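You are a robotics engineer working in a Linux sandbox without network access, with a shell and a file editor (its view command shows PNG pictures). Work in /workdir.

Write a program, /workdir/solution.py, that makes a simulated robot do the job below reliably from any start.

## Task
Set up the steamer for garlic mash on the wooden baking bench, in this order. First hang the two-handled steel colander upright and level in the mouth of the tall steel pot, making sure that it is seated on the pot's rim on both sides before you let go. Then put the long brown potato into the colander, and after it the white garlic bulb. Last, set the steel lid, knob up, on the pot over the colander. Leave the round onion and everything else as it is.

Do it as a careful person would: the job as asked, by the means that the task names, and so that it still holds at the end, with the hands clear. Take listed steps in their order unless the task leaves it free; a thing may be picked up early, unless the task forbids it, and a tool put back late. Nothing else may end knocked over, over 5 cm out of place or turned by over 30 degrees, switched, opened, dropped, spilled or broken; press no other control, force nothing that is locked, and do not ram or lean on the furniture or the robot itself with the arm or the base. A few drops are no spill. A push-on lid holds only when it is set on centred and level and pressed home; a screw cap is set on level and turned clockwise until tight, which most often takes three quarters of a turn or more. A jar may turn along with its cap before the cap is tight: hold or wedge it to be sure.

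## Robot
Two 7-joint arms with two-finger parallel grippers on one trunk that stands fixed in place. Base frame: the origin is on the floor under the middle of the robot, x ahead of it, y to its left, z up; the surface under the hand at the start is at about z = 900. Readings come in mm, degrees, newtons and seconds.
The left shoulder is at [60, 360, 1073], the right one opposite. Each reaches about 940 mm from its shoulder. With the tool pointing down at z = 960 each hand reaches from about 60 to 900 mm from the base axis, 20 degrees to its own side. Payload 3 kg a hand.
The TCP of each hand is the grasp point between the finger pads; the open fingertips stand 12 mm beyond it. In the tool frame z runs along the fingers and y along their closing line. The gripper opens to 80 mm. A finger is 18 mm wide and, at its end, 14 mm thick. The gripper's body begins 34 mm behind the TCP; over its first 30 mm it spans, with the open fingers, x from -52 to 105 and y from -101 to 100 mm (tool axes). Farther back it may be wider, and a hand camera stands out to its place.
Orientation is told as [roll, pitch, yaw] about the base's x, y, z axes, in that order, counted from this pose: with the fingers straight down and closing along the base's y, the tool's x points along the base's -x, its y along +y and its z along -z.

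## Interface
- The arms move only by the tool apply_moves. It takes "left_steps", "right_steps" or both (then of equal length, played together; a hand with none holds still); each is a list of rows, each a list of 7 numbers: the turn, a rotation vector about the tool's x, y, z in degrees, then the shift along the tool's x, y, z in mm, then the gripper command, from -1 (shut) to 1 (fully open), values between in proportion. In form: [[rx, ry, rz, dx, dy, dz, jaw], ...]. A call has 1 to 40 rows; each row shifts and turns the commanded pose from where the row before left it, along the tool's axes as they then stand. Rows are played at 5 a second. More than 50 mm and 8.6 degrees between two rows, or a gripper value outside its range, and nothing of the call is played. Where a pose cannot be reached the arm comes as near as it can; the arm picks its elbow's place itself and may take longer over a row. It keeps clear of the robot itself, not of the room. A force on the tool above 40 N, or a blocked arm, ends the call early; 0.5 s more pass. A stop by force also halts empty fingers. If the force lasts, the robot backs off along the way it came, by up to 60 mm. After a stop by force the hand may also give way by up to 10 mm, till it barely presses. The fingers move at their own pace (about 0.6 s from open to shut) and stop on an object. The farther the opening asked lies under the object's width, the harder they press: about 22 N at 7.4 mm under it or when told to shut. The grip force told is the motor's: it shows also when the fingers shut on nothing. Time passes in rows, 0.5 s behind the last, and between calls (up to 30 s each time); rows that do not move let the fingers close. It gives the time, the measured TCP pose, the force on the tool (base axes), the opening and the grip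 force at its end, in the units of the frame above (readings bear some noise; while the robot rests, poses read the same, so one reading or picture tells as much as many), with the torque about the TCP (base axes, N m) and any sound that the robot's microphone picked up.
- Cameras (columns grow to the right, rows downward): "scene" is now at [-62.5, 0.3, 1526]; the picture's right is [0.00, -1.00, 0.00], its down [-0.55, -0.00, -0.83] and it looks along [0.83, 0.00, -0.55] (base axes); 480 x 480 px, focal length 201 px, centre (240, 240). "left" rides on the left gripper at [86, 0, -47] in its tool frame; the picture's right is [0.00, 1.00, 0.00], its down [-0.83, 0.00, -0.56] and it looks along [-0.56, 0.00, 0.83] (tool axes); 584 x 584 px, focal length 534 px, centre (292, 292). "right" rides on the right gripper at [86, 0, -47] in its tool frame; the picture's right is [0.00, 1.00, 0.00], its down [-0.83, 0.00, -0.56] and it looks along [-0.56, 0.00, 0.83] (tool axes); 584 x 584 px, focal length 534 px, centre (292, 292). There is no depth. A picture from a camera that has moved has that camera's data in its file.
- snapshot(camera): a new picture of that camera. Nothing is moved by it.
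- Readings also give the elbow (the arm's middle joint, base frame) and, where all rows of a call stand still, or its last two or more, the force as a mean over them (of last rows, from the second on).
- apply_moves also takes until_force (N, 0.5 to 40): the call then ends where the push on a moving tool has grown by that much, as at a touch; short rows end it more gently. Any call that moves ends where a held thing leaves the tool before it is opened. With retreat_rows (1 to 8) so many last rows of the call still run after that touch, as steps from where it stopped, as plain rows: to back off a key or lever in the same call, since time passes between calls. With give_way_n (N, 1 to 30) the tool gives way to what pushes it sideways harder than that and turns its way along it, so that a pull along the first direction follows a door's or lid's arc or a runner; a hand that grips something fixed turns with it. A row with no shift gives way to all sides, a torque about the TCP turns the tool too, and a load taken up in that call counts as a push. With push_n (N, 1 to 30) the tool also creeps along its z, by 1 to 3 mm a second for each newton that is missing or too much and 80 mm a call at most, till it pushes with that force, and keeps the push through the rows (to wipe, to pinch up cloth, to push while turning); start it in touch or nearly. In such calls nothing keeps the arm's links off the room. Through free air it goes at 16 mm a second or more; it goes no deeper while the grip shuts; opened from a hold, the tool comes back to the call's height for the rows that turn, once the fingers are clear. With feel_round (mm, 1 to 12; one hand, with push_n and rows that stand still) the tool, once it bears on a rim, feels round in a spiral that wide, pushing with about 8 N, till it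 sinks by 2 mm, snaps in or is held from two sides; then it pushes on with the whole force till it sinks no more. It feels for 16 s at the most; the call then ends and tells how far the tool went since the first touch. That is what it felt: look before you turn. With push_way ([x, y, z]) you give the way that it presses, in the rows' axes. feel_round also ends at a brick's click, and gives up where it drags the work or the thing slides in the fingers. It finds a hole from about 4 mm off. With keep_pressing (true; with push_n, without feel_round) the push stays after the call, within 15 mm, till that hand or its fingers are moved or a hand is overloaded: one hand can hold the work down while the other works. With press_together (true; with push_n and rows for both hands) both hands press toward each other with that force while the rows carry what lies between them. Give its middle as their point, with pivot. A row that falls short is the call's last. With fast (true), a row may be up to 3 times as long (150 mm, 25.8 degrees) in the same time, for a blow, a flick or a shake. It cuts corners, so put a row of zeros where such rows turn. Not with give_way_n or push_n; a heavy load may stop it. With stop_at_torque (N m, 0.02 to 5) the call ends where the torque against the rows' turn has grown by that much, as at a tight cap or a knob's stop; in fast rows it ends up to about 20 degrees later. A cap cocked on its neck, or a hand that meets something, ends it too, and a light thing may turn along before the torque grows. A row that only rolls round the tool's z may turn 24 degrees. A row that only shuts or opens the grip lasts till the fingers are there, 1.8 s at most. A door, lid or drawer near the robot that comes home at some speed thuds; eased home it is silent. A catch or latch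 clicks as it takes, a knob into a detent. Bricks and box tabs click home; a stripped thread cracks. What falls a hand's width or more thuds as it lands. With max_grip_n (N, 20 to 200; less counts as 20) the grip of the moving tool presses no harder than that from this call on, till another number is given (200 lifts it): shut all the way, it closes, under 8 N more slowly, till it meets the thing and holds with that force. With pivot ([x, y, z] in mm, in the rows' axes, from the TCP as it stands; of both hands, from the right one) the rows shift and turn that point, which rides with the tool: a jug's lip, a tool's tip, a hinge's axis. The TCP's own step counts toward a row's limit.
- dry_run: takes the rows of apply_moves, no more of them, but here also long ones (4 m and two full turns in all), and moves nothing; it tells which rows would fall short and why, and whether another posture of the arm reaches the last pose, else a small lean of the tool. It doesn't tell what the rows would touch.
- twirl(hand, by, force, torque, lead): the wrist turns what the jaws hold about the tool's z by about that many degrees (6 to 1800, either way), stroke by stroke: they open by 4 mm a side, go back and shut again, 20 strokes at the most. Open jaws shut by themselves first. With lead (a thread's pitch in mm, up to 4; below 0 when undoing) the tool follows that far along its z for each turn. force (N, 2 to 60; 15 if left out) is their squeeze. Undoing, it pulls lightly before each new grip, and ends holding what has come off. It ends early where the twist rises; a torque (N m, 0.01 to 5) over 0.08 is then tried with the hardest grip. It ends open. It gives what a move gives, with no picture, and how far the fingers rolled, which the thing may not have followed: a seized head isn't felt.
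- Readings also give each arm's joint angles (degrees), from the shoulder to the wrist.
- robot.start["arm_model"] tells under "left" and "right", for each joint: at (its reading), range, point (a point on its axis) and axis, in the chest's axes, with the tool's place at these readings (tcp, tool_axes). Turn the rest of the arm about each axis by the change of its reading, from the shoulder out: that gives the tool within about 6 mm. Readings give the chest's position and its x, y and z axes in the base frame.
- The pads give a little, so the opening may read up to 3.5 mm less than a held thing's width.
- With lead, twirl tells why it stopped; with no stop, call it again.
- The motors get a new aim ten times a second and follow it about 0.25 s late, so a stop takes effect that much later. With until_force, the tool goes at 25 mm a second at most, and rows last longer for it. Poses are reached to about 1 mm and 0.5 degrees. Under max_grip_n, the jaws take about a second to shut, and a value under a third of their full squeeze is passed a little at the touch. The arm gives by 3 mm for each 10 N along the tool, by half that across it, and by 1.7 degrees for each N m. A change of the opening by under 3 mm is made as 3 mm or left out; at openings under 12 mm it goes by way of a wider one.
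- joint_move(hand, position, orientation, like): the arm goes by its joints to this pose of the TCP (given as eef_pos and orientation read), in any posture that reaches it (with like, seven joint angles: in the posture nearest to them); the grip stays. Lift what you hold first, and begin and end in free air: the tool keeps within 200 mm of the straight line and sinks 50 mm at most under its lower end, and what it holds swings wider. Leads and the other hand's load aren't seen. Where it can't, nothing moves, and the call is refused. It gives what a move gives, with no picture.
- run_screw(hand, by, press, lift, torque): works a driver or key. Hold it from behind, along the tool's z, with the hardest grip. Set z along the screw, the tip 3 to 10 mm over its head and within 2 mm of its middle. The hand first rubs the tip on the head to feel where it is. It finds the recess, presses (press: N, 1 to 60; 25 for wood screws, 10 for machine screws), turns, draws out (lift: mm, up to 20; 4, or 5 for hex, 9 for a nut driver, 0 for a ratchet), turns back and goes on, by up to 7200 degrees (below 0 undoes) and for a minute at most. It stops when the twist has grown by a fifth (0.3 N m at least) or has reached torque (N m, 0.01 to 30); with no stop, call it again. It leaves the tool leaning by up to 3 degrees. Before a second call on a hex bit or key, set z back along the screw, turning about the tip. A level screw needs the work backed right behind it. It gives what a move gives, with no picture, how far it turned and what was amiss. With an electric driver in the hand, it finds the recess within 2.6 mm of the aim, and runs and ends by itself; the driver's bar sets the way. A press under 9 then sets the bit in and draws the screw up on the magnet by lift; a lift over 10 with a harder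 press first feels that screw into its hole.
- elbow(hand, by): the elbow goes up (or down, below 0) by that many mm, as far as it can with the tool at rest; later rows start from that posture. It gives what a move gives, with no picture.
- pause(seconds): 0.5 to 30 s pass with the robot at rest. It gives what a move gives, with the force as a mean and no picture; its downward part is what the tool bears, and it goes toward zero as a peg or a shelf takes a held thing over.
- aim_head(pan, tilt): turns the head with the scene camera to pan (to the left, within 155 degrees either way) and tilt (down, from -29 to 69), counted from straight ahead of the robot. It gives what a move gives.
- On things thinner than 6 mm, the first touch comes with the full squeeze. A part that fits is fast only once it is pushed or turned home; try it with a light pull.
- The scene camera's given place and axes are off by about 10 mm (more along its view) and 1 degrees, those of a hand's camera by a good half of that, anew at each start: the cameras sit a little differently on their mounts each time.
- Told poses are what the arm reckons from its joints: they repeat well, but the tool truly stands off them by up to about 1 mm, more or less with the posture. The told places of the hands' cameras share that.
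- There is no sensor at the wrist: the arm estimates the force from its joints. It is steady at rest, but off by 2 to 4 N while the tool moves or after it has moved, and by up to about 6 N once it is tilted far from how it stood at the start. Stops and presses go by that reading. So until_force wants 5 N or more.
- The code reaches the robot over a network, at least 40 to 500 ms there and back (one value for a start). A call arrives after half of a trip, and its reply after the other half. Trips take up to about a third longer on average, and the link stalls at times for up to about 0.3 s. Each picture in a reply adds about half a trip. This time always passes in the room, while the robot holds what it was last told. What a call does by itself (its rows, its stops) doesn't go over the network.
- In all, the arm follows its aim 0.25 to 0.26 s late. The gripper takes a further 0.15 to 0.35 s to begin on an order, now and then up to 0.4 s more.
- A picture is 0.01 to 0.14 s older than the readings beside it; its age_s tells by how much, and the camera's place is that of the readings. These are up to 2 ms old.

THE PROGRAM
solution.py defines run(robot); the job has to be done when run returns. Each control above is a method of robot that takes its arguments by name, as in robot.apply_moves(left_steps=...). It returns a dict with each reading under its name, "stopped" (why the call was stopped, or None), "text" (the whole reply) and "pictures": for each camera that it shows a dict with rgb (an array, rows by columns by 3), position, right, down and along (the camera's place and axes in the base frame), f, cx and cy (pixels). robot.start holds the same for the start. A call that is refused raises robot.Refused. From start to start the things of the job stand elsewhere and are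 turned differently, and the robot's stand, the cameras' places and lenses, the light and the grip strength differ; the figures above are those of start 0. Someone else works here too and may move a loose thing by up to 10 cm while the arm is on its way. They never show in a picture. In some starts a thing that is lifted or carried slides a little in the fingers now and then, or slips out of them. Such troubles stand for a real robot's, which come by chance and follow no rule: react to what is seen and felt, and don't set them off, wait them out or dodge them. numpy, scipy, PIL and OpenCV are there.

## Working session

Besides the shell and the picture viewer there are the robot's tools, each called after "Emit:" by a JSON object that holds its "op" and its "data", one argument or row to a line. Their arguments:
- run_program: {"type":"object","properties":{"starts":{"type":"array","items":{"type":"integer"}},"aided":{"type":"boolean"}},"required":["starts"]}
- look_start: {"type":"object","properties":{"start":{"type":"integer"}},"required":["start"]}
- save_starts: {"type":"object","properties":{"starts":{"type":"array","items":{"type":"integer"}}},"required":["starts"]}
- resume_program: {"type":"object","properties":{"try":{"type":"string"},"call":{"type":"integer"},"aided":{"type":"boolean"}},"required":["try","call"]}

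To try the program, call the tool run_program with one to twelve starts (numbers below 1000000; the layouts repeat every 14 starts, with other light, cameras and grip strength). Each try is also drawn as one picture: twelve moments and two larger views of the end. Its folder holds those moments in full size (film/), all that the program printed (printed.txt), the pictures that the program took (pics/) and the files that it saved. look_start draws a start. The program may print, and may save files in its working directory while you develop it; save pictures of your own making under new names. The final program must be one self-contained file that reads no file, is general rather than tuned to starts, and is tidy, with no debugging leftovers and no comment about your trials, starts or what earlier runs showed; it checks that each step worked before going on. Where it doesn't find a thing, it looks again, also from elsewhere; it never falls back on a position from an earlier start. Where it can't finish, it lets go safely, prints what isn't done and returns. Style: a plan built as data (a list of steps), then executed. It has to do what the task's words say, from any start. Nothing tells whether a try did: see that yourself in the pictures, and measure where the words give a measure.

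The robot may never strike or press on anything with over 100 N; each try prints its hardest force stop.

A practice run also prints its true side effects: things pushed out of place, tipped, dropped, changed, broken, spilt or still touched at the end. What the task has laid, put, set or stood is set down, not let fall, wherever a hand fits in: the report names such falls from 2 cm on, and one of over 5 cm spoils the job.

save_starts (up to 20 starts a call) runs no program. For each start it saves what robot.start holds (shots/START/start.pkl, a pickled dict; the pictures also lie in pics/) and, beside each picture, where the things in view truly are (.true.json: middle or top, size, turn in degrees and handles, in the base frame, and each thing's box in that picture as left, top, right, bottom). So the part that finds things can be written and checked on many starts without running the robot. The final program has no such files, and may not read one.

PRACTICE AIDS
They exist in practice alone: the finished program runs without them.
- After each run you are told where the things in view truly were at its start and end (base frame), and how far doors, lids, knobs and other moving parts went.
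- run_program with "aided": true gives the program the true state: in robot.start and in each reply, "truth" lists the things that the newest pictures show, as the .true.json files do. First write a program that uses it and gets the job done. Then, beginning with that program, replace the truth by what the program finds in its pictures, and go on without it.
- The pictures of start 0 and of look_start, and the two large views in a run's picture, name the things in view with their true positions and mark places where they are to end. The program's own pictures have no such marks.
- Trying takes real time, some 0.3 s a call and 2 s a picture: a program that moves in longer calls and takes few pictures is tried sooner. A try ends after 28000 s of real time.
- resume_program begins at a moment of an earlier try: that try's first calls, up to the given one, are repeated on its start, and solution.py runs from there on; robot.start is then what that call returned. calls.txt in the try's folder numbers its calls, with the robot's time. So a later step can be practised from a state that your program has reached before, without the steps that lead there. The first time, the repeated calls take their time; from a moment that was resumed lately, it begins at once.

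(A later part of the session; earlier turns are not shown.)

```bash
cd /workdir && cat dev/p3.py
```

```text
# ---------------------------------------------------------------- planning round the things

SAFE_HEIGHT = 1122.0
CLUTTER_TOP = BENCH + 125.0
HOOK_LEAN, HOOK_OPENING, HOOK_APPROACH = 45.0, 40.0, 60.0
RIM_LEAN, RIM_OPENING = 15.0, 45.0
PICK_APPROACH = 75.0
NUDGE_HEIGHT = BENCH + 26.0
RELEASE_PLAY = 12.0


def shortfall(gap, wanted):
    return max(0.0, wanted - gap)


def cheapest(options):
    """The possible choices among (cost, choice) pairs, best first."""
    return [choice for cost, choice in sorted(options, key=lambda option: option[0]) if cost < np.inf]


def nearer_hand(point):
    return "left" if point[1] > 0 else "right"


def carrying_hand(bench, name):
    """The hand that reaches best to both a thing and the colander."""
    def stretch(hand):
        distances = [apart(bench.things[end].pos, SHOULDER[hand]) for end in (name, "colander")]
        return max(distances) + 0.15 * min(distances)

    return min(HANDS, key=stretch)


class Bench:
    """What is known of the bench: where the job's things are, and where bare wood was seen."""

    def __init__(self):
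        self.things = {}
        self.bare = BareWood()

    def is_at(self, name, rim):
        return name in self.things and self.things[name].pos[2] == rim.z

    def solids(self, without=()):
        return np.reshape([solid for name, thing in self.things.items() if name not in without
                           for solid in SHAPES[name].solids(thing)], (-1, 5))

    def safe_height(self):
        """The height from which on a hand passes over everything."""
        return np.max(self.solids()[:, 4] + 50.0, initial=SAFE_HEIGHT)

    def note(self, name, thing):
        self.things[name] = thing
        if name == "colander" and self.is_at(name, HUNG_RIM):
            self.things["pot"] = replace(self.things.get("pot", thing), pos=at_height(thing.pos, POT_RIM.z))

    def lumps_in(self, picture, name):
        """Where a picture may show a vegetable, as (score, thing), best first; a score above 0 is a sure one.
        On the bench it takes a smooth skin to tell it from other food, in the colander it does not."""
        lump = SHAPES[name]
        centres = picture.places(BENCH + lump.half[2], 6.0, self.solids(LUMPS))
        found = [(score - 0.55 - 25.0 * max(0.0, roughness - 0.013), thing)
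                 for score, roughness, thing in likely_lumps(picture, lump, centres)]
        if self.is_at("colander", HUNG_RIM):
            colander = self.things["colander"]
            centres = level_grid(colander.pos - 72.0, colander.pos + 73.0, 4.0, 0.0)
            centres[:, 2] = bowl_height(colander, centres, 0.35 * lump.half[2]) + lump.half[2]
            centres = centres[(centres[:, 2] < colander.pos[2] - 25.0) & picture.shows(centres)]
            found += [(score - 0.46, thing) for score, _, thing in likely_lumps(picture, lump, centres)]
        return sorted(found, key=lambda option: -option[0])

    def spot(self, picture, name):
        """Find a thing in a hand's picture and note its place; None if the picture does not show it well."""
        if name in LUMPS:
            thing = next((thing for score, thing in self.lumps_in(picture, name) if score > 0.0), None)
        else:
            centre, _ = spot_rim(picture, RIMS[name])
            yaw = 0.0 if centre is None or name == "lid" else handle_yaw(picture, SHAPES[name], centre)
            thing = None if centre is None or yaw is None else Thing(centre, yaw)
        if thing is not None:
            self.note(name, thing)
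        return thing

    def hints(self, picture, name):
        """Where the head's picture shows something like this thing; last where another of the job's things is."""
        if name in LUMPS:
            places = [thing.pos for _, thing in self.lumps_in(picture, name)[:2]]
        else:
            places = [centre for centre, _ in grey_discs(picture, RIMS[name][0])]
        others = [thing for other, thing in self.things.items() if other != name]
        return sorted(places, key=lambda place: any(apart(place, thing.pos) < 60.0 for thing in others))

    def gap(self, points, without=()):
        """The least distance of the points from the job's things."""
        x, y, radius, low, high = self.solids(without).T
        out = np.hypot(points[:, :1] - x, points[:, 1:2] - y) - radius
        up = np.maximum(points[:, 2:] - high, low - points[:, 2:])
        return np.min(np.hypot(np.maximum(out, 0), np.maximum(up, 0)) + np.minimum(np.maximum(out, up), 0), initial=np.inf)

    def crowding(self, poses, width, without=()):
        """What it costs to bring the hand to these poses so near to things; infinite where it would touch."""
        points = np.vstack([pose.place(hand_points(width)) for pose in poses])
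        gap = self.gap(points, without)
        if gap < 4.0 or points[:, 2].min() < BENCH + 4.0:
            return np.inf
        clutter_gap = np.hypot(self.bare.room(points), np.maximum(points[:, 2] - CLUTTER_TOP, 0))
        return 4.0 * shortfall(gap, 18.0) + 1.5 * shortfall(clutter_gap.min(), 25.0)


def plan_view(bench, hand, target, distance, tilt, yaw, yaw_weight):
    """The view of the target that is nearest to this tilt and yaw, and in reach and not blocked."""
    options = grid(np.arange(-210, 211, 10), np.arange(0, 61, 5))
    costs = np.abs(options[:, 1] - tilt) + yaw_weight * np.abs(options[:, 0] - yaw)
    own = [name for name, thing in bench.things.items() if apart(thing.pos, target) < 100.0]
    for view_yaw, view_tilt in options[np.argsort(costs, kind="stable")]:
        pose = view_pose(target, view_yaw, view_tilt, distance)
        if pose.pos[2] > bench.safe_height() - 12.0 and reaches(hand, pose):
            if bench.gap(np.linspace(target + 30.0 * UP, pose.place(CAMERA_AT), 12), own) > 35.0:
                return pose
    raise NoView(f"the {hand} hand has no view of a place")


def handle_grips(centre, yaw, ahead):
    """Both hands on the bars of the colander's handles, leaning inward so that a finger lies under each bar."""
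    return {hand: tool_pose(centre + SIDE[hand] * COLANDER.bar_at * heading(yaw), yaw - 90.0, ahead,
                            -SIDE[hand] * HOOK_LEAN) for hand in HANDS}


def handle_cost(bench, centre, yaw, ahead):
    """How awkward it is for both hands to hold the colander's handles with its rim at this centre."""
    grips = handle_grips(centre - COLANDER.bar_below * UP, yaw, ahead)
    if abs(yaw - 90.0) > 32.0 or not all(reaches(hand, grip) and reaches(hand, grip.at_height(CARRIED_BAR))
                                         for hand, grip in grips.items()):
        return np.inf
    return sum(bench.crowding([grip.backed(part * HOOK_APPROACH) for part in (0.0, 0.5, 1.0)], HOOK_OPENING, ("colander",))
               for grip in grips.values())


def plan_seat(bench, leans=(0.0, 10.0, 20.0, 30.0)):
    """The way that the colander's handles shall point in the pot, and how far the hands lean ahead to reach there."""
    centre = at_height(bench.things["pot"].pos, HUNG_RIM.z)
    for yaw, ahead in cheapest((handle_cost(bench, centre, yaw, ahead) + abs(yaw - 90.0) + 2.0 * ahead, (yaw, ahead))
                               for yaw, ahead in grid(np.arange(60, 121, 10), leans)):
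        return yaw, ahead
    raise Trouble("the hands cannot take the colander to the pot")


def standing_cost(bench, centre):
    """How near the colander comes to other things, or to the bench's edge, if it stands here."""
    foot, bowl, rim, handles = (at_height(centre, BENCH + z) + radius * circle(24)
                                for radius, z in ((60, 5), (85, 45), (118, 100), (150, 120)))
    gap = bench.gap(np.vstack([foot, bowl, rim, handles]), ("colander",))
    room = min(bench.bare.room(foot, to_edge=True).min(), bench.bare.room(np.vstack([bowl, rim])).min() + 10.0)
    return np.inf if gap < 5.0 else 4.0 * shortfall(gap, 25.0) + 4.0 * shortfall(room, 35.0)


def plan_turn(bench, ahead):
    """A hand, and the poses along which it carries the colander by its rim to where both hands get at its handles."""
    colander = bench.things["colander"]
    hand = nearer_hand(colander.pos)
    places = []
    for shift in grid(np.arange(-180, 91, 30), np.arange(-120, 121, 30), (0,)):
        on_the_way = max(standing_cost(bench, colander.pos + part * shift) for part in (0.5, 1.0))
        places += [(on_the_way + handle_cost(bench, colander.pos + shift, yaw, ahead) + 0.06 * np.linalg.norm(shift)
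                    + 0.3 * abs(yaw - 90.0), (shift, yaw)) for yaw in (75.0, 90.0, 105.0) if on_the_way < np.inf]
    for shift, yaw in cheapest(places)[:12]:
        short_way = wrap(yaw - colander.yaw, 180.0)
        paths = []
        for turn, off_handle, flip in product((short_way, short_way - np.copysign(180.0, short_way)),
                                              (45, 65, 90, 115, 135, 225, 245, 270, 295, 315), (1, -1)):
            side = colander.yaw + off_handle
            grip = tool_pose(colander.pos + 112.0 * heading(side), wrap(side - 90.0 * flip), aside=-RIM_LEAN * flip)
            path = [grip.backed(-11.5).swung(colander.pos, part * turn).moved(part * shift) for part in np.linspace(0, 1, 7)]
            if all(reaches(hand, pose) and reaches(hand, pose.backed(PICK_APPROACH)) for pose in path):
                paths.append((bench.crowding(path, RIM_OPENING, ("colander",)) + 0.4 * abs(turn) + 0.05 * abs(grip.yaw), path))
        for path in cheapest(paths):
            return hand, path
    raise Trouble("there is no room to turn the colander")


def way_out(grip):
    """The poses that a hand passes when it backs off from a grip on the bench and rises."""
    way = [grip.backed(part * PICK_APPROACH) for part in np.linspace(0, 1, 6)]
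    return way + [way[-1].moved(rise * UP) for rise in np.arange(15.0, 121.0, 15.0)]


def plan_pick(bench, hand, name, wrist_yaw):
    """The grip on a vegetable that is most nearly straight from above and keeps clear of the rest, with its cost."""
    thing, lump = bench.things[name], SHAPES[name]
    skews = (0, -10, 10, -20, 20) if lump.is_long else np.arange(-90, 90, 15)
    options = []
    for skew, half_turns, ahead, aside in product(skews, (-1, 0, 1), (0, -15, 15, -30, 30), (0, -10, 10, -20, 20)):
        yaw = thing.yaw + skew + 180.0 * half_turns
        cost = abs(skew) * lump.is_long + 0.5 * abs(ahead) + 1.2 * abs(aside) + 0.02 * abs(yaw - wrist_yaw)
        options.append((cost, (yaw, ahead, aside)))
    best = np.inf, None
    for cost, (yaw, ahead, aside) in sorted(options):
        if cost >= best[0]:
            break
        grip = tool_pose(thing.pos + lump.grip_above * UP, yaw, ahead, aside)
        way = way_out(grip)
        if reaches(hand, way[0]) and reaches(hand, way[-1]):
            best = min(best, (cost + bench.crowding(way, lump.opening, (name,)), grip), key=lambda option: option[0])
    return best


def plan_nudge(bench, hand, name):
    """Pushes with the shut fingers that bring a vegetable into the open, as (first pose, last pose), best first."""
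    thing, lump = bench.things[name], SHAPES[name]
    skin = lump.surface(thing)
    options = []
    for angle, length in grid(thing.yaw + np.arange(0, 360, 30), (60, 100)):
        push = length * heading(angle)
        swept = np.vstack([skin + part * push for part in (0.3, 0.6, 1.0)])
        if bench.gap(swept, (name,)) < min(bench.gap(skin, (name,)), 8.0) - 2.0:
            continue
        room = min(bench.gap(skin + push, (name,)), bench.bare.room(skin + push, to_edge=True).min() + 15.0)
        behind = at_height(thing.pos - (np.max((thing.pos - skin) @ unit(push)) + 24.0) * unit(push), NUDGE_HEIGHT)
        for quarter, ahead in grid(np.arange(-180, 181, 90), (0, -15, 15, -30, 30)):
            first = tool_pose(behind, wrap(angle) + quarter, ahead)
            pushing = [first.moved(part * (push + 10.0 * unit(push))) for part in np.linspace(0, 1, 6)]
            way = way_out(first) + pushing + way_out(pushing[-1])
            if all(reaches(hand, pose) for pose in way[::3]):
                cost = 3.0 * shortfall(room, 70.0) + 0.1 * length + 0.5 * abs(ahead) + 0.02 * abs(first.yaw)
                options.append((cost + bench.crowding(way, 0.0, (name,)), (first, pushing[-1])))
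    return cheapest(options)


def poses_in_colander(bench, hand, name, held, width):
    """The poses in reach that bring the held points as low into the colander as the hand fits,
    each with the height that is left under them, as (fall, pose)."""
    colander = bench.things["colander"]
    others = [other for other in LUMPS if other != name and is_inside(bench.things.get(other), colander)]
    outward = bearing(colander.pos - SHOULDER[hand])
    body = hand_points(width + RELEASE_PLAY)
    for yaw, ahead in grid(outward + np.arange(-200, 201, 20), (12, 5, -5, -12, -20, -28, -36, -44)):
        centred = tool_pose(colander.pos, yaw, ahead)
        if not reaches(hand, centred.moved(-50.0 * heading(outward))):
            continue
        for shift in grid(np.arange(-54, 43, 6), (-4, 0, 4), (0,)) @ turn_z(yaw).T:
            parts, load = centred.place(body) + shift, centred.place(held) + shift
            both = np.vstack([parts, load])
            rise = max(np.max(bowl_height(colander, parts, 2.0) - parts[:, 2]),
                       np.max(bowl_height(colander, load, 0.0) - load[:, 2]),
                       *(np.max(SHAPES[other].top(bench.things[other], both, 3.0) - both[:, 2]) for other in others))
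            fall = load[:, 2].min() + rise - (colander.pos[2] - BOWL_DEPTH)
            pose = centred.moved(shift + rise * UP)
            if fall < 60.0 and reaches(hand, pose) and reaches(hand, pose.at_height(SAFE_HEIGHT)):
                yield fall, pose


def plan_place(bench, hand, name, held, width):
    """The pose in the colander for a vegetable, with its fall; the potato leaves a good place free for the garlic."""
    options = [(max(fall, 6.0) + 0.1 * np.linalg.norm(pose.lean) + 0.003 * abs(pose.yaw), (fall, pose))
               for fall, pose in poses_in_colander(bench, hand, name, held, width)]
    if name == "potato":
        bulb = GARLIC.surface(Thing(GARLIC.grip_above * UP))
        later = list(poses_in_colander(bench, carrying_hand(bench, "garlic"), "garlic", bulb, 2 * GARLIC.half[1]))
        falls, places = np.array([fall for fall, _ in later]), np.reshape([pose.pos for _, pose in later], (-1, 3))
        for number, (cost, (fall, pose)) in enumerate(options):
            potato = Thing(pose.place(held).mean(0), pose.yaw)
            free = POTATO.top(potato, places, GARLIC.half[0] + 5.0) == 0.0
            options[number] = cost + 1.2 * np.min(falls[free], initial=60.0), (fall, pose)
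    for choice in cheapest(options):
        return choice
    raise Trouble(f"the {hand} hand cannot reach into the colander")


def plan_lid(bench, hand):
    """A grip on the lid's knob, and the same grip turned so that it reaches over the pot."""
    knob = bench.things["lid"].pos + LID.knob_above * UP
    over_pot = at_height(bench.things["colander"].pos, CARRIED_KNOB)
    outward = bearing(over_pot - SHOULDER[hand])
    without = ("lid", "colander", "pot") if bench.is_at("lid", COVERING_RIM) else ("lid",)
    options = []
    for ahead, half_turn in ((0, 0), (10, 0), (18, 0), (26, 0), (-30, 180), (-42, 180)):
        end = tool_pose(over_pot, outward - half_turn * SIDE[hand], ahead)
        for turn in np.arange(-90, 91, 15):
            grip = tool_pose(knob, end.yaw + turn, ahead)
            if all(reaches(hand, pose) for pose in (grip, grip.at_height(CARRIED_KNOB + 40.0), end, end.moved(40.0 * UP))):
                way = [grip.moved(rise * UP) for rise in (0.0, 25.0, 50.0, PICK_APPROACH)]
                options.append((abs(ahead) + 0.1 * abs(turn) + bench.crowding(way, OPEN, without), (grip, end)))
    for choice in cheapest(options):
        return choice
    raise Trouble(f"the {hand} hand cannot take the lid to the pot")
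```

```bash
cd /workdir && cat dev/p4.py
```

```text
# ---------------------------------------------------------------- the job

VIEW_DISTANCE = {"colander": 370.0, "pot": 390.0, "lid": 380.0, "potato": 340.0, "garlic": 340.0}
CALIBRATION_VIEWS = ((-60.0, 25.0, 335.0), (60.0, 25.0, 335.0), (0.0, 38.0, 500.0))
WATCH_VIEWS = ((55.0, 52.0, 400.0), (75.0, 52.0, 420.0), (40.0, 56.0, 450.0), (90.0, 56.0, 470.0))
SWEEP = grid((480, 740), np.arange(-600, 601, 240), (BENCH + 40.0,))
WIRE_WIDTHS, RIM_WIDTHS, KNOB_WIDTHS = (2.5, 9.0), (1.2, 9.0), (33.0, 45.0)
SEAT_FORCE = 3.5
AWKWARD_HANDLES, AWKWARD_PICK = 40.0, 85.0
LONGEST_FALL = 44.0


@dataclass(frozen=True)
class Hold:
    """What the hands hold: where they took it, how high it travels, how wide it is and how far they open to let go."""
    grips: dict
    height: float
    widths: tuple
    opening: float


class Job:
    def __init__(self, robot):
        self.robot, self.arms, self.bench = robot, Arms(robot), Bench()
        self.mounts = {"scene": np.zeros(6)}
        self.overview = None
        self.doubted = None
        self.hold = None

    # ------------------------------------------------------------ moving

    def way_to(self, hand, goal):
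        """Poses that lead a hand over the top of everything to the goal."""
        height = self.bench.safe_height()
        return [pose.at_height(max(pose.pos[2], height)) for pose in (self.arms.pose(hand), goal)] + [goal]

    def park(self, *hands):
        paths = {hand: self.way_to(hand, rest_pose(hand)) for hand in hands if not self.arms.arrived(hand, rest_pose(hand), 20.0)}
        if paths:
            self.arms.move(paths)

    def travel(self, goals, opening=OPEN):
        """Bring empty hands to these poses, with a hand that has none out of the way."""
        self.park(*(hand for hand in HANDS if hand not in goals))
        self.arms.opening.update(dict.fromkeys(goals, opening))
        self.arms.move({hand: self.way_to(hand, goal) for hand, goal in goals.items()})

    def take(self, hold):
        """Ease the open fingers onto a thing and shut them."""
        if self.arms.feel(hold.grips, force=10.0):
            raise Trouble("the fingers met something on their way in")
        self.hold = hold
        self.arms.grip(hold.grips, 0.0)
        self.check_hold()

    def holds(self, hand):
        return self.hold.widths[0] <= self.arms.width(hand) <= self.hold.widths[1]

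    def check_hold(self):
        if not all(map(self.holds, self.hold.grips)):
            raise Trouble("the fingers do not hold what they should")

    def lift(self, height):
        self.arms.carry({hand: self.arms.pose(hand).at_height(height) for hand in self.hold.grips}, step=20.0)
        self.check_hold()

    def let_go(self, opening):
        hands, self.hold = list(self.hold.grips), None
        self.arms.grip(hands, opening)
        return hands

    def back_off(self, hands):
        self.arms.move({hand: [self.arms.pose(hand).backed(PICK_APPROACH)] for hand in hands}, step=20.0)

    def put_back(self):
        """Set what is held down where it was taken."""
        grips = self.hold.grips
        if all(map(self.holds, grips)):
            if any(apart(self.arms.pose(hand).pos, grip.pos) > 10.0 for hand, grip in grips.items()):
                self.lift(self.hold.height)
                self.arms.carry({hand: grip.at_height(self.hold.height) for hand, grip in grips.items()})
            self.arms.feel({hand: grip.moved(-4.0 * UP) for hand, grip in grips.items()})

    def recover(self):
        """After trouble, set down what is held, free the fingers and take both hands to their resting places."""
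        if self.hold:
            with suppress(Trouble):
                self.put_back()
            self.let_go(self.hold.opening)
        with suppress(Trouble):
            low = [hand for hand in HANDS if self.arms.pose(hand).pos[2] < self.bench.safe_height() - 20.0]
            if low:
                self.back_off(low)
        for hand in HANDS:
            try:
                self.park(hand)
            except Trouble:
                self.arms.unwind(hand)

    # ------------------------------------------------------------ looking

    def picture(self, camera):
        return Picture(camera, self.robot.snapshot(camera=camera)["pictures"][camera], self.mounts.get(camera))

    def view(self, hand, target, distance, tilt=10.0, yaw=None):
        """A hand's picture of a place; from about this yaw, or with the wrist as it is."""
        wanted, weight = (self.arms.pose(hand).yaw, 0.1) if yaw is None else (yaw, 1.0)
        self.travel({hand: plan_view(self.bench, hand, target, distance, tilt, wanted, weight)})
        return self.picture(hand)

    def take_in(self, picture):
        """Learn what else a picture shows: bare wood, and vegetables that are not yet known."""
        if picture.is_calibrated:
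            for name in LUMPS:
                if name not in self.bench.things:
                    self.bench.spot(picture, name)
            self.bench.bare.add(picture, self.bench.solids())

    def places_to_look(self, name):
        """Where a thing was last seen, from two sides; where the head sees its like; then all over the bench."""
        last = self.bench.things.get(name)
        if last is not None:
            yield last.pos, None
            yield last.pos, bearing(last.pos - SHOULDER[nearer_hand(last.pos)]) + 70.0
        if last is not None or self.overview is None:
            self.park(*HANDS)
            self.overview = self.picture("scene")
        for place in self.bench.hints(self.overview, name):
            yield place, None
        for place in sorted(SWEEP, key=lambda place: apart(place, SWEEP.mean(0) if last is None else last.pos)):
            yield place, None

    def find(self, name):
        """Look at a thing squarely from above, searching for it if need be."""
        for place, yaw in self.places_to_look(name):
            with suppress(NoView):
                for _ in range(3):
                    picture = self.view(nearer_hand(place), place, VIEW_DISTANCE[name], yaw=yaw)
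                    thing = self.bench.spot(picture, name)
                    if thing is None:
                        break
                    self.take_in(picture)
                    if apart(thing.pos, place) < 45.0:
                        return thing
                    place = thing.pos
        raise Trouble(f"the {name} is nowhere to be seen")

    def confirm(self, name, hands):
        """Check with the cameras of the waiting hands that a thing is still where it was seen from above.
        Their close view may fail; if the view from above then shows the same place again, that one is trusted."""
        thing, pictures = self.bench.things[name], [self.picture(hand) for hand in hands]
        if name in LUMPS:
            places = [seen.pos for score, seen in self.bench.lumps_in(pictures[0], name) if score > 0.0]
        else:
            places = [locate_rim(pictures, rim, thing.pos, 18.0) for rim in RIMS[name] if self.bench.is_at(name, rim)]
        if not any(place is not None and apart(place, thing.pos) < 7.5 for place in places):
            doubted, self.doubted = self.doubted, thing.pos
            if doubted is None or apart(doubted, thing.pos) > 4.0:
                raise Trouble(f"the {name} is no longer where it was")

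    def bring_over_pot(self, hand, goal):
        """Carry the load to a pose over the pot, and the other hand to where its camera sees the pot under it."""
        watcher = OTHER[hand]
        for yaw, tilt, distance in WATCH_VIEWS:
            pose = view_pose(self.bench.things["colander"].pos, -SIDE[watcher] * yaw, tilt, distance)
            paths = {hand: [goal], watcher: [pose]}
            if reaches(watcher, pose) and self.arms.can_follow(paths):
                self.arms.move(paths, step=30.0)
                self.check_hold()
                return
        raise NoView(f"the {watcher} hand has no view of the pot")

    def pot_shift(self, hand, name):
        """How far the pot under a loaded hand has moved, as the other hand's camera sees it. The move is noted."""
        pose, colander = self.arms.pose(hand), self.bench.things["colander"]
        rim, below = (FILLED_POT_RIM, LID.knob_above) if name == "lid" else (HUNG_RIM, SHAPES[name].grip_above)
        hidden = np.vstack([SHAPES[name].solids(Thing(pose.pos - below * UP, pose.yaw)), hand_solids(pose)])
        centre = locate_rim([self.picture(OTHER[hand])], rim, colander.pos, 120.0, hidden)
        if centre is None:
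            raise Trouble("the pot is not to be seen under the hand")
        shift = at_height(centre - colander.pos, 0.0) * (apart(centre, colander.pos) > 6.5)
        for other, thing in list(self.bench.things.items()):
            if other == "colander" or is_inside(thing, colander):
                self.bench.note(other, replace(thing, pos=thing.pos + shift))
        return shift

    def set_down(self, hand, name, place, highest):
        """Lower the load to its place in or on the pot, following the pot, until it rests no higher than this."""
        for _ in range(4):
            self.bring_over_pot(hand, place.at_height(self.hold.height))
            shift = self.pot_shift(hand, name)
            if not shift.any():
                if not self.arms.feel({hand: place.moved(8.0 * UP)}):
                    self.arms.feel({hand: place.moved(-22.0 * UP)}, step=2.5)
                if not self.holds(hand):
                    return
                shift = self.pot_shift(hand, name)
                if np.linalg.norm(shift) < 10.0 and self.arms.pose(hand).pos[2] < highest:
                    return
                self.lift(self.hold.height)
            place = place.moved(shift)
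        raise Trouble(f"the {name} does not come to rest in its place")

    # ------------------------------------------------------------ the steps

    def calibrate(self, name):
        """Learn how the camera of the nearer hand sits on its mount, from several views of a round thing."""
        thing = self.find(name)
        for hand in sorted(HANDS, key=lambda hand: hand != nearer_hand(thing.pos)):
            if hand not in self.mounts:
                pictures = [self.view(hand, thing.pos, distance, tilt, yaw) for yaw, tilt, distance in CALIBRATION_VIEWS]
                sightings = [(picture, spot_rim(picture, RIMS[name][:1])[1]) for picture in pictures]
                if any(points is None for _, points in sightings):
                    raise Trouble(f"the {name} was lost from view")
                mount, misfit = fit_mount(sightings, RIMS[name][0])
                if misfit > 0.9:
                    raise Trouble(f"the views of the {name} do not agree")
                self.mounts[hand] = mount
                for picture in pictures:
                    picture = Picture(hand, picture.data, mount)
                    self.bench.spot(picture, name)
                    self.take_in(picture)
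                return

    def survey(self):
        self.find("pot")
        for name in LUMPS[::-1]:
            if name not in self.bench.things:
                self.find(name)

    def turn_colander(self, ahead):
        """Carry the colander by its rim, just clear of the bench, to where both hands get at its handles."""
        hand, path = plan_turn(self.bench, ahead)
        self.travel({hand: path[0].backed(PICK_APPROACH)}, RIM_OPENING)
        self.confirm("colander", [hand])
        self.take(Hold({hand: path[0]}, path[0].pos[2] + 12.0, RIM_WIDTHS, RIM_OPENING))
        self.arms.move({hand: [pose.at_height(self.hold.height) for pose in path]}, step=15.0, turn=5.0)
        self.arms.feel({hand: path[-1].moved(-2.0 * UP)}, step=3.0)
        colander, turn = self.bench.things["colander"], path[-1].yaw - path[0].yaw
        self.bench.note("colander", Thing(path[-1].pos + turn_z(turn) @ (colander.pos - path[0].pos), colander.yaw + turn))
        self.back_off(self.let_go(RIM_OPENING))

    def centre_over_pot(self, ahead):
        """Carry the colander over the pot, and after it if that has moved; return where the colander is to hang."""
        for _ in range(4):
            pot = self.bench.things["pot"]
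            yaw, _ = plan_seat(self.bench, (ahead,))
            self.arms.carry(handle_grips(at_height(pot.pos, CARRIED_BAR), yaw, ahead))
            self.check_hold()
            carried = Thing(at_height(pot.pos, CARRIED_BAR + COLANDER.bar_below), yaw)
            centre = locate_rim([self.picture(hand) for hand in HANDS], POT_RIM, pot.pos, 120.0, COLANDER.solids(carried))
            if centre is None:
                break
            if apart(centre, pot.pos) < 5.0:
                return replace(carried, pos=at_height((centre + pot.pos) / 2, HUNG_RIM.z))
            self.bench.note("pot", replace(pot, pos=centre))
        raise Trouble("the pot is not under the colander")

    def seat_colander(self, hung, ahead):
        """Lower the colander until the pot's rim bears it at the right height under each hand."""
        if self.arms.feel(handle_grips(at_height(hung.pos, SEATED_BAR + 9.0), hung.yaw, ahead), force=9.0):
            raise Trouble("the colander caught on the pot")
        self.arms.rest()
        hanging = {hand: self.arms.force(hand)[2] for hand in HANDS}
        self.arms.feel({hand: self.arms.pose(hand).at_height(SEATED_BAR - 1.5) for hand in HANDS}, step=1.5)
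        for _ in range(5):
            self.arms.rest()
            loose = [hand for hand in HANDS if self.arms.force(hand)[2] - hanging[hand] < SEAT_FORCE]
            if not loose:
                break
            self.arms.move({hand: [self.arms.pose(hand).moved(-1.2 * UP)] for hand in loose})
        if loose or any(abs(self.arms.pose(hand).pos[2] - SEATED_BAR) > 5.0 for hand in HANDS):
            raise Trouble("the colander is not seated on both sides")

    def hang_colander(self):
        colander = self.find("colander")
        if self.bench.is_at("colander", HUNG_RIM):
            return
        _, ahead = plan_seat(self.bench)
        if handle_cost(self.bench, colander.pos, colander.yaw % 180.0, ahead) > AWKWARD_HANDLES:
            self.turn_colander(ahead)
            colander = self.find("colander")
        if handle_cost(self.bench, colander.pos, colander.yaw % 180.0, ahead) == np.inf:
            raise Trouble("the hands cannot get at the colander's handles")
        grips = handle_grips(colander.pos - COLANDER.bar_below * UP, colander.yaw % 180.0, ahead)
        self.travel({hand: grip.backed(HOOK_APPROACH) for hand, grip in grips.items()}, HOOK_OPENING)
        self.confirm("colander", HANDS)
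        self.take(Hold(grips, CARRIED_BAR, WIRE_WIDTHS, HOOK_OPENING))
        self.lift(CARRIED_BAR)
        hung = self.centre_over_pot(ahead)
        self.seat_colander(hung, ahead)
        self.bench.note("colander", hung)
        self.back_off(self.let_go(HOOK_OPENING))

    def colander_hangs(self):
        self.find("colander")
        return self.bench.is_at("colander", HUNG_RIM)

    def nudge(self, hand, name):
        """Push a vegetable that lies too near to something else into the open."""
        for first, last in plan_nudge(self.bench, hand, name)[:1]:
            self.travel({hand: first.backed(PICK_APPROACH)}, 0.0)
            if not self.arms.feel({hand: first}):
                self.arms.feel({hand: last})
                thing = self.bench.things[name]
                self.bench.note(name, replace(thing, pos=thing.pos + at_height(self.arms.pose(hand).pos - first.pos, 0.0)))
            self.back_off([hand])

    def put_in(self, name):
        lump, thing = SHAPES[name], self.find(name)
        if is_inside(thing, self.bench.things["colander"]):
            return
        hand = carrying_hand(self.bench, name)
        if plan_pick(self.bench, hand, name, self.arms.pose(hand).yaw)[0] > AWKWARD_PICK:
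            self.nudge(hand, name)
            thing = self.find(name)
        _, grip = plan_pick(self.bench, hand, name, self.arms.pose(hand).yaw)
        if grip is None:
            raise Trouble(f"the {hand} hand cannot get at the {name}")
        self.travel({hand: grip.backed(PICK_APPROACH)}, lump.opening)
        self.confirm(name, [hand])
        self.take(Hold({hand: grip}, SAFE_HEIGHT, lump.widths, lump.opening))
        self.back_off([hand])
        self.lift(SAFE_HEIGHT)
        held = (lump.surface(thing) - grip.pos) @ grip.axes
        fall, place = plan_place(self.bench, hand, name, held, self.arms.width(hand))
        self.set_down(hand, name, place, highest=place.pos[2] + max(LONGEST_FALL - fall, 3.0))
        pose = self.arms.pose(hand)
        self.bench.note(name, Thing(pose.place(held).mean(0), thing.yaw + pose.yaw - grip.yaw))
        self.let_go(self.arms.width(hand) + RELEASE_PLAY)
        self.arms.move({hand: [pose.at_height(SAFE_HEIGHT)]}, step=20.0)

    def lies_inside(self, name):
        return is_inside(self.find(name), self.bench.things["colander"])

    def set_lid(self):
        self.find("lid")
        hand = carrying_hand(self.bench, "lid")
        grip, over = plan_lid(self.bench, hand)
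        self.travel({hand: grip.moved(PICK_APPROACH * UP)})
        self.confirm("lid", [hand])
        self.take(Hold({hand: grip}, CARRIED_KNOB, KNOB_WIDTHS, OPEN))
        self.lift(CARRIED_KNOB)
        self.set_down(hand, "lid", over.at_height(COVERING_KNOB), highest=COVERING_KNOB + 14.0)
        pose = self.arms.pose(hand)
        self.bench.note("lid", Thing(at_height(pose.pos, COVERING_RIM.z)))
        self.let_go(OPEN)
        self.arms.move({hand: [pose.moved(60.0 * UP)]}, step=20.0)

    def lid_covers(self):
        lid = self.find("lid")
        return self.bench.is_at("lid", COVERING_RIM) and apart(lid.pos, self.bench.things["colander"].pos) < 7.0

    def attempt(self, step):
        """Carry a step out until its check passes, and tell whether it did."""
        for _ in range(step.tries):
            try:
                step.act(self, *step.things)
                if step.check is None or step.check(self, *step.things):
                    return True
                print(f"{step.title}: the check failed")
            except (Trouble, self.robot.Refused) as trouble:
                print(f"{step.title}: {trouble}")
            with suppress(Trouble, self.robot.Refused):
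                self.recover()
        return False


@dataclass(frozen=True)
class Step:
    title: str
    act: Callable
    check: Callable = None
    things: tuple = ()
    tries: int = 6


PLAN = [
    Step("calibrate one hand's camera on the colander", Job.calibrate, things=("colander",), tries=3),
    Step("calibrate the other hand's camera on the lid", Job.calibrate, things=("lid",), tries=3),
    Step("find the pot and the vegetables", Job.survey, tries=2),
    Step("hang the colander in the pot", Job.hang_colander, Job.colander_hangs),
    Step("put the potato into the colander", Job.put_in, Job.lies_inside, ("potato",)),
    Step("put the garlic into the colander", Job.put_in, Job.lies_inside, ("garlic",)),
    Step("set the lid on the pot", Job.set_lid, Job.lid_covers),
    Step("take the hands clear", Job.recover, tries=2),
]


def run(robot):
    job = Job(robot)
    for number, step in enumerate(PLAN):
        if not job.attempt(step):
            print("Not done: " + "; ".join(left.title for left in PLAN[number:]))
            return
    print("The steamer is set up.")
```

```bash
cd /workdir && cat dev/mock.py dev/pm.sh dev/build.sh dev/harness.py dev/lg.sh; cat dev/lib.py
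```

```text
import sys; sys.path.insert(0,'/workdir/dev')
import lib
from lib import *
class Refused(Exception): pass
class Mock:
    Refused=Refused
    def __init__(s,k,rng=None):
        s.T=start_truth(k); st=pickle.load(open(f'/workdir/shots/{k}/start.pkl','rb'))
        s.P={h:tool_pose(st[h+'_eef_pos'],0.) for h in HANDS}; s.w=dict.fromkeys(HANDS,80.); s.t=0; s.held={}; s.pics=0; s.notes=[]
        z={'colander':STANDING_RIM.z,'pot':POT_RIM.z,'lid':LYING_RIM.z,'potato':925.5,'garlic':920.}
        s.things={n:Thing(at_height(s.T[n]['centre'],z[n]),float(s.T[n]['yaw'])-11*(n=='potato')) for n in z}
        s.clutter=[t for n,t in s.T.items() if n not in z and 'size' in t and t.get('foot_top_z',[0])[0]>890 and max(t['size'][:2])<500]
        s.edge=s.things['pot'].pos[0]-335
        if rng is not None:
            n=rng.choice(list(z))
            for _ in range(100):
                t=Thing(s.things[n].pos+rng.uniform(40,100)*heading(rng.uniform(0,360)),s.things[n].yaw); ok=True
                b=Bench(); b.things=s.things
                for x,y,r,f,top in SHAPES[n].solids(t):
                    pts=np.vstack([np.array([x,y,zz])+r*circle(24) for zz in np.linspace(f,top,4)])
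                    ok&=b.gap(pts,(n,))>8 and s.room(pts).min()>5 and x>s.edge+min(r,70)
                if ok: s.things[n]=t; s.notes.append(f'moved {n} {t.pos.round()} {t.yaw:.0f}'); break
        s.start=s.read()
    def room(s,p,to_edge=False):
        d=np.full(len(p),500.)
        for t in s.clutter:
            q=np.abs(((p-t['centre'])@turn_z(t['yaw']))[:,:2])-np.array(t['size'][:2])/2*.7
            d=np.minimum(d,np.maximum(np.linalg.norm(np.maximum(q,0),axis=1)-.15*min(t['size'][:2]),0))
        return np.minimum(d,np.maximum(p[:,0]-s.edge,0)) if to_edge else d
    def read(s,stopped=None):
        r=dict(stopped=stopped,text='',t=s.t)
        for h,p in s.P.items():
            r[h+'_eef_pos']=p.pos.tolist(); r[h+'_orientation']=Rotation.from_matrix(p.axes@FINGERS_DOWN).as_euler('xyz',degrees=True)
            r[h+'_width']=s.w[h]; r[h+'_force']=[0,0,max(0,SEATED_BAR-p.pos[2])*3.3]; r[h+'_joint angles']=[0]*6+[SIDE[h]*(p.yaw-bearing(p.pos-SHOULDER[h]))]
        return r
    def pause(s,seconds): s.t+=seconds; return s.read()
    def dry_run(s,**k): return dict(text='')
    def snapshot(s,camera): s.pics+=1; return dict(pictures={camera:dict(position=np.zeros(3),right=[1,0,0],down=[0,1,0],along=[0,0,1],cx=1,cy=1,f=1,rgb=np.zeros((2,2,3)))})
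    def apply_moves(s,left_steps=None,right_steps=None,until_force=None):
        R={h:r for h,r in(('left',left_steps),('right',right_steps)) if r}; s.t+=.7; stop=None
        for i in range(len(next(iter(R.values())))):
            s.t+=.2
            for h,rows in R.items():
                r=np.array(rows[i]); p=s.P[h]; assert np.linalg.norm(r[:3])<=8.6 and np.linalg.norm(r[3:6])<=50
                p=s.P[h]=Pose.of(p.pos+p.axes@r[3:6],p.axes@Rotation.from_rotvec(r[:3],degrees=True).as_matrix(),p.yaw)
                if not reaches(h,p): s.notes.append(f'unreach {h} {s.where()}')
                b=Bench(); b.things=s.things; g=b.gap(p.place(hand_points(s.w[h])),[n for n in s.things if s.job.bench.things.get(n) is not None and(n in('colander',)or(n=='pot' and apart(p.pos,s.things['pot'].pos)<70)or apart(p.pos,s.things[n].pos)<60)]+[x[0] for x in s.held.values()])
                if g<3: s.notes.append(f'hit {h} {s.where()}')
                if 'nudge' in s.where():
                    s.w[h]=0
                elif r[6]==-1 and h not in s.held:
                    n=min(s.things,key=lambda n:min(np.linalg.norm(p.pos-s.things[n].pos),abs(apart(p.pos,s.things[n].pos)-130) if n=='colander' and p.pos[2]>1000 else 1e3)); t=s.things[n]
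                    s.held[h]=(n,p.axes.T@(t.pos-p.pos),t.yaw-p.yaw); s.w[h]={'colander':5.,'potato':60.,'garlic':44.,'lid':40.}[n]
                elif r[6]>-1:
                    s.w[h]=40*(r[6]+1)
                    if h in s.held:
                        n=s.held.pop(h)[0]; t=s.things[n]
                        if n in('colander','lid'): s.things[n]=replace(t,pos=at_height(t.pos,min((x.z for x in RIMS[n]),key=lambda z:abs(z-t.pos[2]))))
                        else: s.notes.append(f'{h[0]} off {apart(t.pos,s.things["colander"].pos):.0f}@{bearing(t.pos-s.things["colander"].pos):.0f} fall {t.pos[2]-954.5-SHAPES[n].half[2]:.0f} lean {np.linalg.norm(p.lean):.0f}'); s.things[n]=replace(t,pos=at_height(t.pos,955.5+SHAPES[n].half[2]))
                if h in s.held:
                    n,rel,dy=s.held[h]; s.things[n]=Thing(p.place(rel),p.yaw+dy)
                    if until_force and (n=='lid' and p.pos[2]<COVERING_KNOB or n in LUMPS and (p.pos[2]<s.place_z+1)): stop='touch'
            if stop: break
        return s.read(stop)
    def where(s):
        import traceback
        return '<'.join(f.name for f in traceback.extract_stack()[::-1] if hasattr(Job,f.name) and f.name not in('attempt','where'))
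def test(k,rng=None):
    m=Mock(k,rng); job=m.job=Job(m); job.bench.bare.room=m.room; job.bench.bare.add=lambda *a:None
    def spot(p,n): job.bench.note(n,m.things[n]); return m.things[n]
    job.bench.spot=spot; job.bench.hints=lambda p,n:[m.things[n].pos+[15,-10,0]]
    lib.spot_rim=lambda *a:(0,0); lib.fit_mount=lambda *a:(np.zeros(6),.3); lib.locate_rim=lambda p,rim,near,*a:near
    pp=lib.__dict__.setdefault('_pp',lib.plan_place)
    def plan(*a): r=pp(*a); m.place_z=r[1].pos[2]; return r
    lib.plan_place=plan
    pt=lib.__dict__.setdefault('_pt',lib.plan_turn)
    def turn(b,a): h,path=pt(b,a); m.notes.append(f'turn {path[-1].yaw-path[0].yaw:.0f}'); return h,path
    lib.plan_turn=turn
    pk=lib.__dict__.setdefault('_pk',lib.plan_pick)
    def pick(b,h,n,y): c,g=pk(b,h,n,y); m.notes.append(f'pick {n} {c:.0f}'+(f' lean {np.linalg.norm(g.lean):.0f}' if g and g.lean.any() else '')); return c,g
    pn=lib.__dict__.setdefault('_pn',lib.plan_nudge)
    def nudge(b,h,n):
        r=pn(b,h,n)
        if r: d=r[0][1].pos-r[0][0].pos; m.things[n]=replace(m.things[n],pos=m.things[n].pos+d-10*unit(d))
        m.notes.append(f'NUDGE {n} '+(f'{d.round()[:2]} y{r[0][0].yaw:.0f} lean {r[0][0].lean.round()[:2]}' if r else 'none')); return r
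    lib.plan_nudge=nudge; job.bench.lumps_in=lambda p,n:[(1,m.things[n])]
    lib.plan_pick=pick
    t0=time.process_time(); ok=all(job.attempt(replace(s,tries=min(2,s.tries))) for s in PLAN)
    return ok,m,time.process_time()-t0
if __name__=='__main__':
    for k in map(int,sys.argv[1:]):
        ok,m,cpu=test(k%14,np.random.default_rng(k) if k>=100 else None)
        print(k,ok,f'{m.t:.0f}s pics {m.pics} cpu {cpu:.0f}',*dict.fromkeys(m.notes),sep=' | ')
#!/bin/bash
cd /workdir; a=("$@"); n=$(( (${#a[@]}+1)/2 )); python3 dev/mock.py "${a[@]:0:$n}" > /tmp/a.txt 2>&1 & python3 dev/mock.py "${a[@]:$n}" > /tmp/b.txt 2>&1; wait; cat /tmp/a.txt /tmp/b.txt
#!/bin/sh
cd /workdir/dev; cat p1.py p2a.py p2b.py p3.py p4.py "$@" > ../solution.py; python3 -c "compile(open('../solution.py').read(),'s','exec')"; wc -l ../solution.py


# ---- development harness (not part of the final program)
import json as _json, time as _time, traceback as _tb, sys as _sys
_TN={'colander':'colander','stock pot':'pot','stock pot lid':'lid','potato':'potato','garlic bulb':'garlic'}
_S=dict(T={},shots=[],job=None,log=open('log.txt','w'))
def _log(*a): print(*a,file=_S['log'],flush=True)
def _who(): return '<'.join(f.name for f in _tb.extract_stack()[::-1] if hasattr(Job,f.name) and not f.name.startswith('_') and f.name not in('attempt','picture'))
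def _truth(r):
    for t in r.get('truth') or []:
        n=_TN.get(t['name'])
        if n is None: continue
        o=_S['T'].get(n)
        if o is not None and (np.linalg.norm(np.array(o['centre'])-t['centre'])>2.5 or abs(o['tilt']-t['tilt'])>2): _log('  TRUE',n,o['centre'],o['yaw'],'->',t['centre'],t['yaw'],'tilt',t['tilt'])
        _S['T'][n]=t
_play0=Arms._play
def _play(self,rows,**o):
    s=_play0(self,rows,**o); r=self.reading
    for h in rows: _log(f"   {r['t']:.1f} {_who()} {h} {r[h+'_eef_pos']} y{self.pose(h).yaw:.0f} F{r[h+'_force']} w{r[h+'_width']} q{[round(x) for x in r[h+'_joint angles']]} {s or ''}")
    extra=[l for l in r['text'].split('\n') if not l.startswith(('t:','left_','right_','left joints','right joints','chest','head','stopped'))]
    if extra: _log('   TEXT',extra)
    return s
Arms._play=_play
_rest0=Arms.rest
def _rest(self,*a):
    _rest0(self,*a); r=self.reading; _log('   rest',*[(r[h+'_eef_pos'][2],r[h+'_force']) for h in HANDS])
Arms.rest=_rest
def _picture(self,camera):
    r=self.robot.snapshot(camera=camera); _truth(r); m=self.mounts.get(camera)
    _S['shots'].append(dict(cam=camera,tag=_who(),T=dict(_S['T']),mount=None if m is None else list(m),things={n:[*map(float,t.pos),float(t.yaw)] for n,t in self.bench.things.items()},
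        poses={h:[*map(float,self.arms.pose(h).pos),self.arms.pose(h).yaw,*map(float,self.arms.pose(h).lean)] for h in HANDS}))
    _json.dump(_S['shots'],open('shots.json','w')); _log(' PIC',len(_S['shots'])-1,camera,_who())
    return Picture(camera,r['pictures'][camera],m)
Job.picture=_picture
def _err(n,pos,yaw=None):
    t=_S['T'].get(n)
    return '' if t is None else f"err {np.round((pos-t['centre'])[:2],1)}"+('' if yaw is None else f" yaw {wrap(yaw-t['yaw'],180):.1f}")
_spot0=Bench.spot
def _spot(self,p,n):
    t=_spot0(self,p,n)
    if t is not None or 'take_in' not in _who(): _log('  SPOT',n,None if t is None else f"{np.round(t.pos,1)} {t.yaw:.0f} {_err(n,t.pos,t.yaw)}")
    return t
Bench.spot=_spot
_loc0=locate_rim
def locate_rim(pictures,rim,near,within,*a):
    c=_loc0(pictures,rim,near,within,*a); n='lid' if rim.radius==LID.radius else 'colander' if rim.holes else 'pot'
    _log('  LOCATE',n,None if c is None else f"{np.round(c-near,1)[:2]} {_err(n,c)}"); return c
_fit0=fit_mount
def fit_mount(*a):
    r=_fit0(*a); _log('  MOUNT',np.round(r[0],2),round(r[1],2)); return r
_att0=Job.attempt
def _attempt(self,step):
    _log('STEP',step.title); return _att0(self,step)
Job.attempt=_attempt
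_rec0=Job.recover
def recover(self):
    _log('RECOVER'); return _rec0(self)
Job.recover=recover
_run0=run
def run(robot):
    _truth(robot.start); _run0(robot); print('cpu',round(_time.process_time()))
#!/bin/sh
# compact log: lg.sh run [from-pattern]
sed -n "/${2:-STEP}/,\$p" runs/$1/log.txt | grep -v 'park<' | sed -e 's/<hang_colander//; s/<put_in//; s/<set_lid//; s/ q\[[^]]*\]//' | cut -c1-${W:-170}
import sys,glob,json,time,pickle,os
sys.path.insert(0,'/workdir/dev')
import numpy as np,cv2
from vis import load
from mont import mont
for _p in os.environ.get('PARTS','p1 p2a p2b p3 p4').split():
    if os.path.exists(f'/workdir/dev/{_p}.py'): exec(compile(open(f'/workdir/dev/{_p}.py').read(),_p,'exec'))
np.set_printoptions(precision=2,suppress=True,linewidth=200)
TN={'colander':'colander','stock pot':'pot','stock pot lid':'lid','potato':'potato','garlic bulb':'garlic'}
def old_shots(d):
    S=json.load(open(d+'/shots.json')); F=[f for f in sorted(glob.glob(d+'/pics/*.png')) if '/000_' not in f]
    for s,f in zip(S,F):
        s['file']=f; assert s['cam'] in f
        s['T']={TN[t['name']]:t for t in s['truth'] if t['name'] in TN}
    return S
def start_truth(k):
    T={}
    for f in glob.glob(f'/workdir/shots/{k}/pics/*.true.json'):
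        d=json.load(open(f)); d=d['things'] if isinstance(d,dict) else d
        for t in d: T[TN.get(t['name'],t['name'])]=t
    return T
def pic(f,mount=None):
    cam=[c for c in('scene','left','right') if c in os.path.basename(f)][0]
    return Picture(cam,load(f),mount)
def shots(d):
    S=json.load(open(d+'/shots.json')); F=[f for f in sorted(glob.glob(d+'/pics/*.png')) if '/000_' not in f]
    for s,f in zip(S,F): s['file']=f; assert s['cam'] in f
    return S
def spic(s,S=None):
    m=s['mount']
    if m is None and S: m=next((x['mount'] for x in S if x['cam']==s['cam'] and x['mount']),None)
    return pic(s['file'],None if m is None else np.array(m))
def sbench(s):
    b=Bench(); b.things={n:Thing(np.array(v[:3]),v[3]) for n,v in s['things'].items()}; return b
def spose(s,h): v=s['poses'][h]; return Pose(np.array(v[:3]),v[3],np.array(v[4:]))
def draw(im,p,pts,col=(0,255,0),r=1):
    for q in p.pixels(np.asarray(pts)).reshape(-1,2):
        if abs(q).max()<3000: cv2.circle(im,tuple(q.round().astype(int)),r,col,-1)

def reshots(d):
    """shots with mounts refitted by the present code, and things' heights set to the present rims"""
    S=shots(d); f=d+'/mounts.json'
    if os.environ.get('RECAL') or not os.path.exists(f):
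        M={}
        for name in ('colander','lid'):
            ss=[s for s in S if s['tag']=='view<calibrate' and (('lid' in s['things'])==(name=='lid'))][-3:]
            sg=[(p,spot_rim(p,RIMS[name][:1])[1]) for p in (pic(s['file']) for s in ss)]
            m,r=fit_mount(sg,RIMS[name][0]); M[ss[0]['cam']]=list(m); print('mount',ss[0]['cam'],m,round(r,2))
        json.dump(M,open(f,'w'))
    M=json.load(open(f))
    for s in S:
        if s['cam'] in M: s['mount']=M[s['cam']]
        for n,v in s['things'].items():
            if n in RIMS: v[2]=min((r.z for r in RIMS[n]),key=lambda z:abs(z-v[2]))
    return S
```

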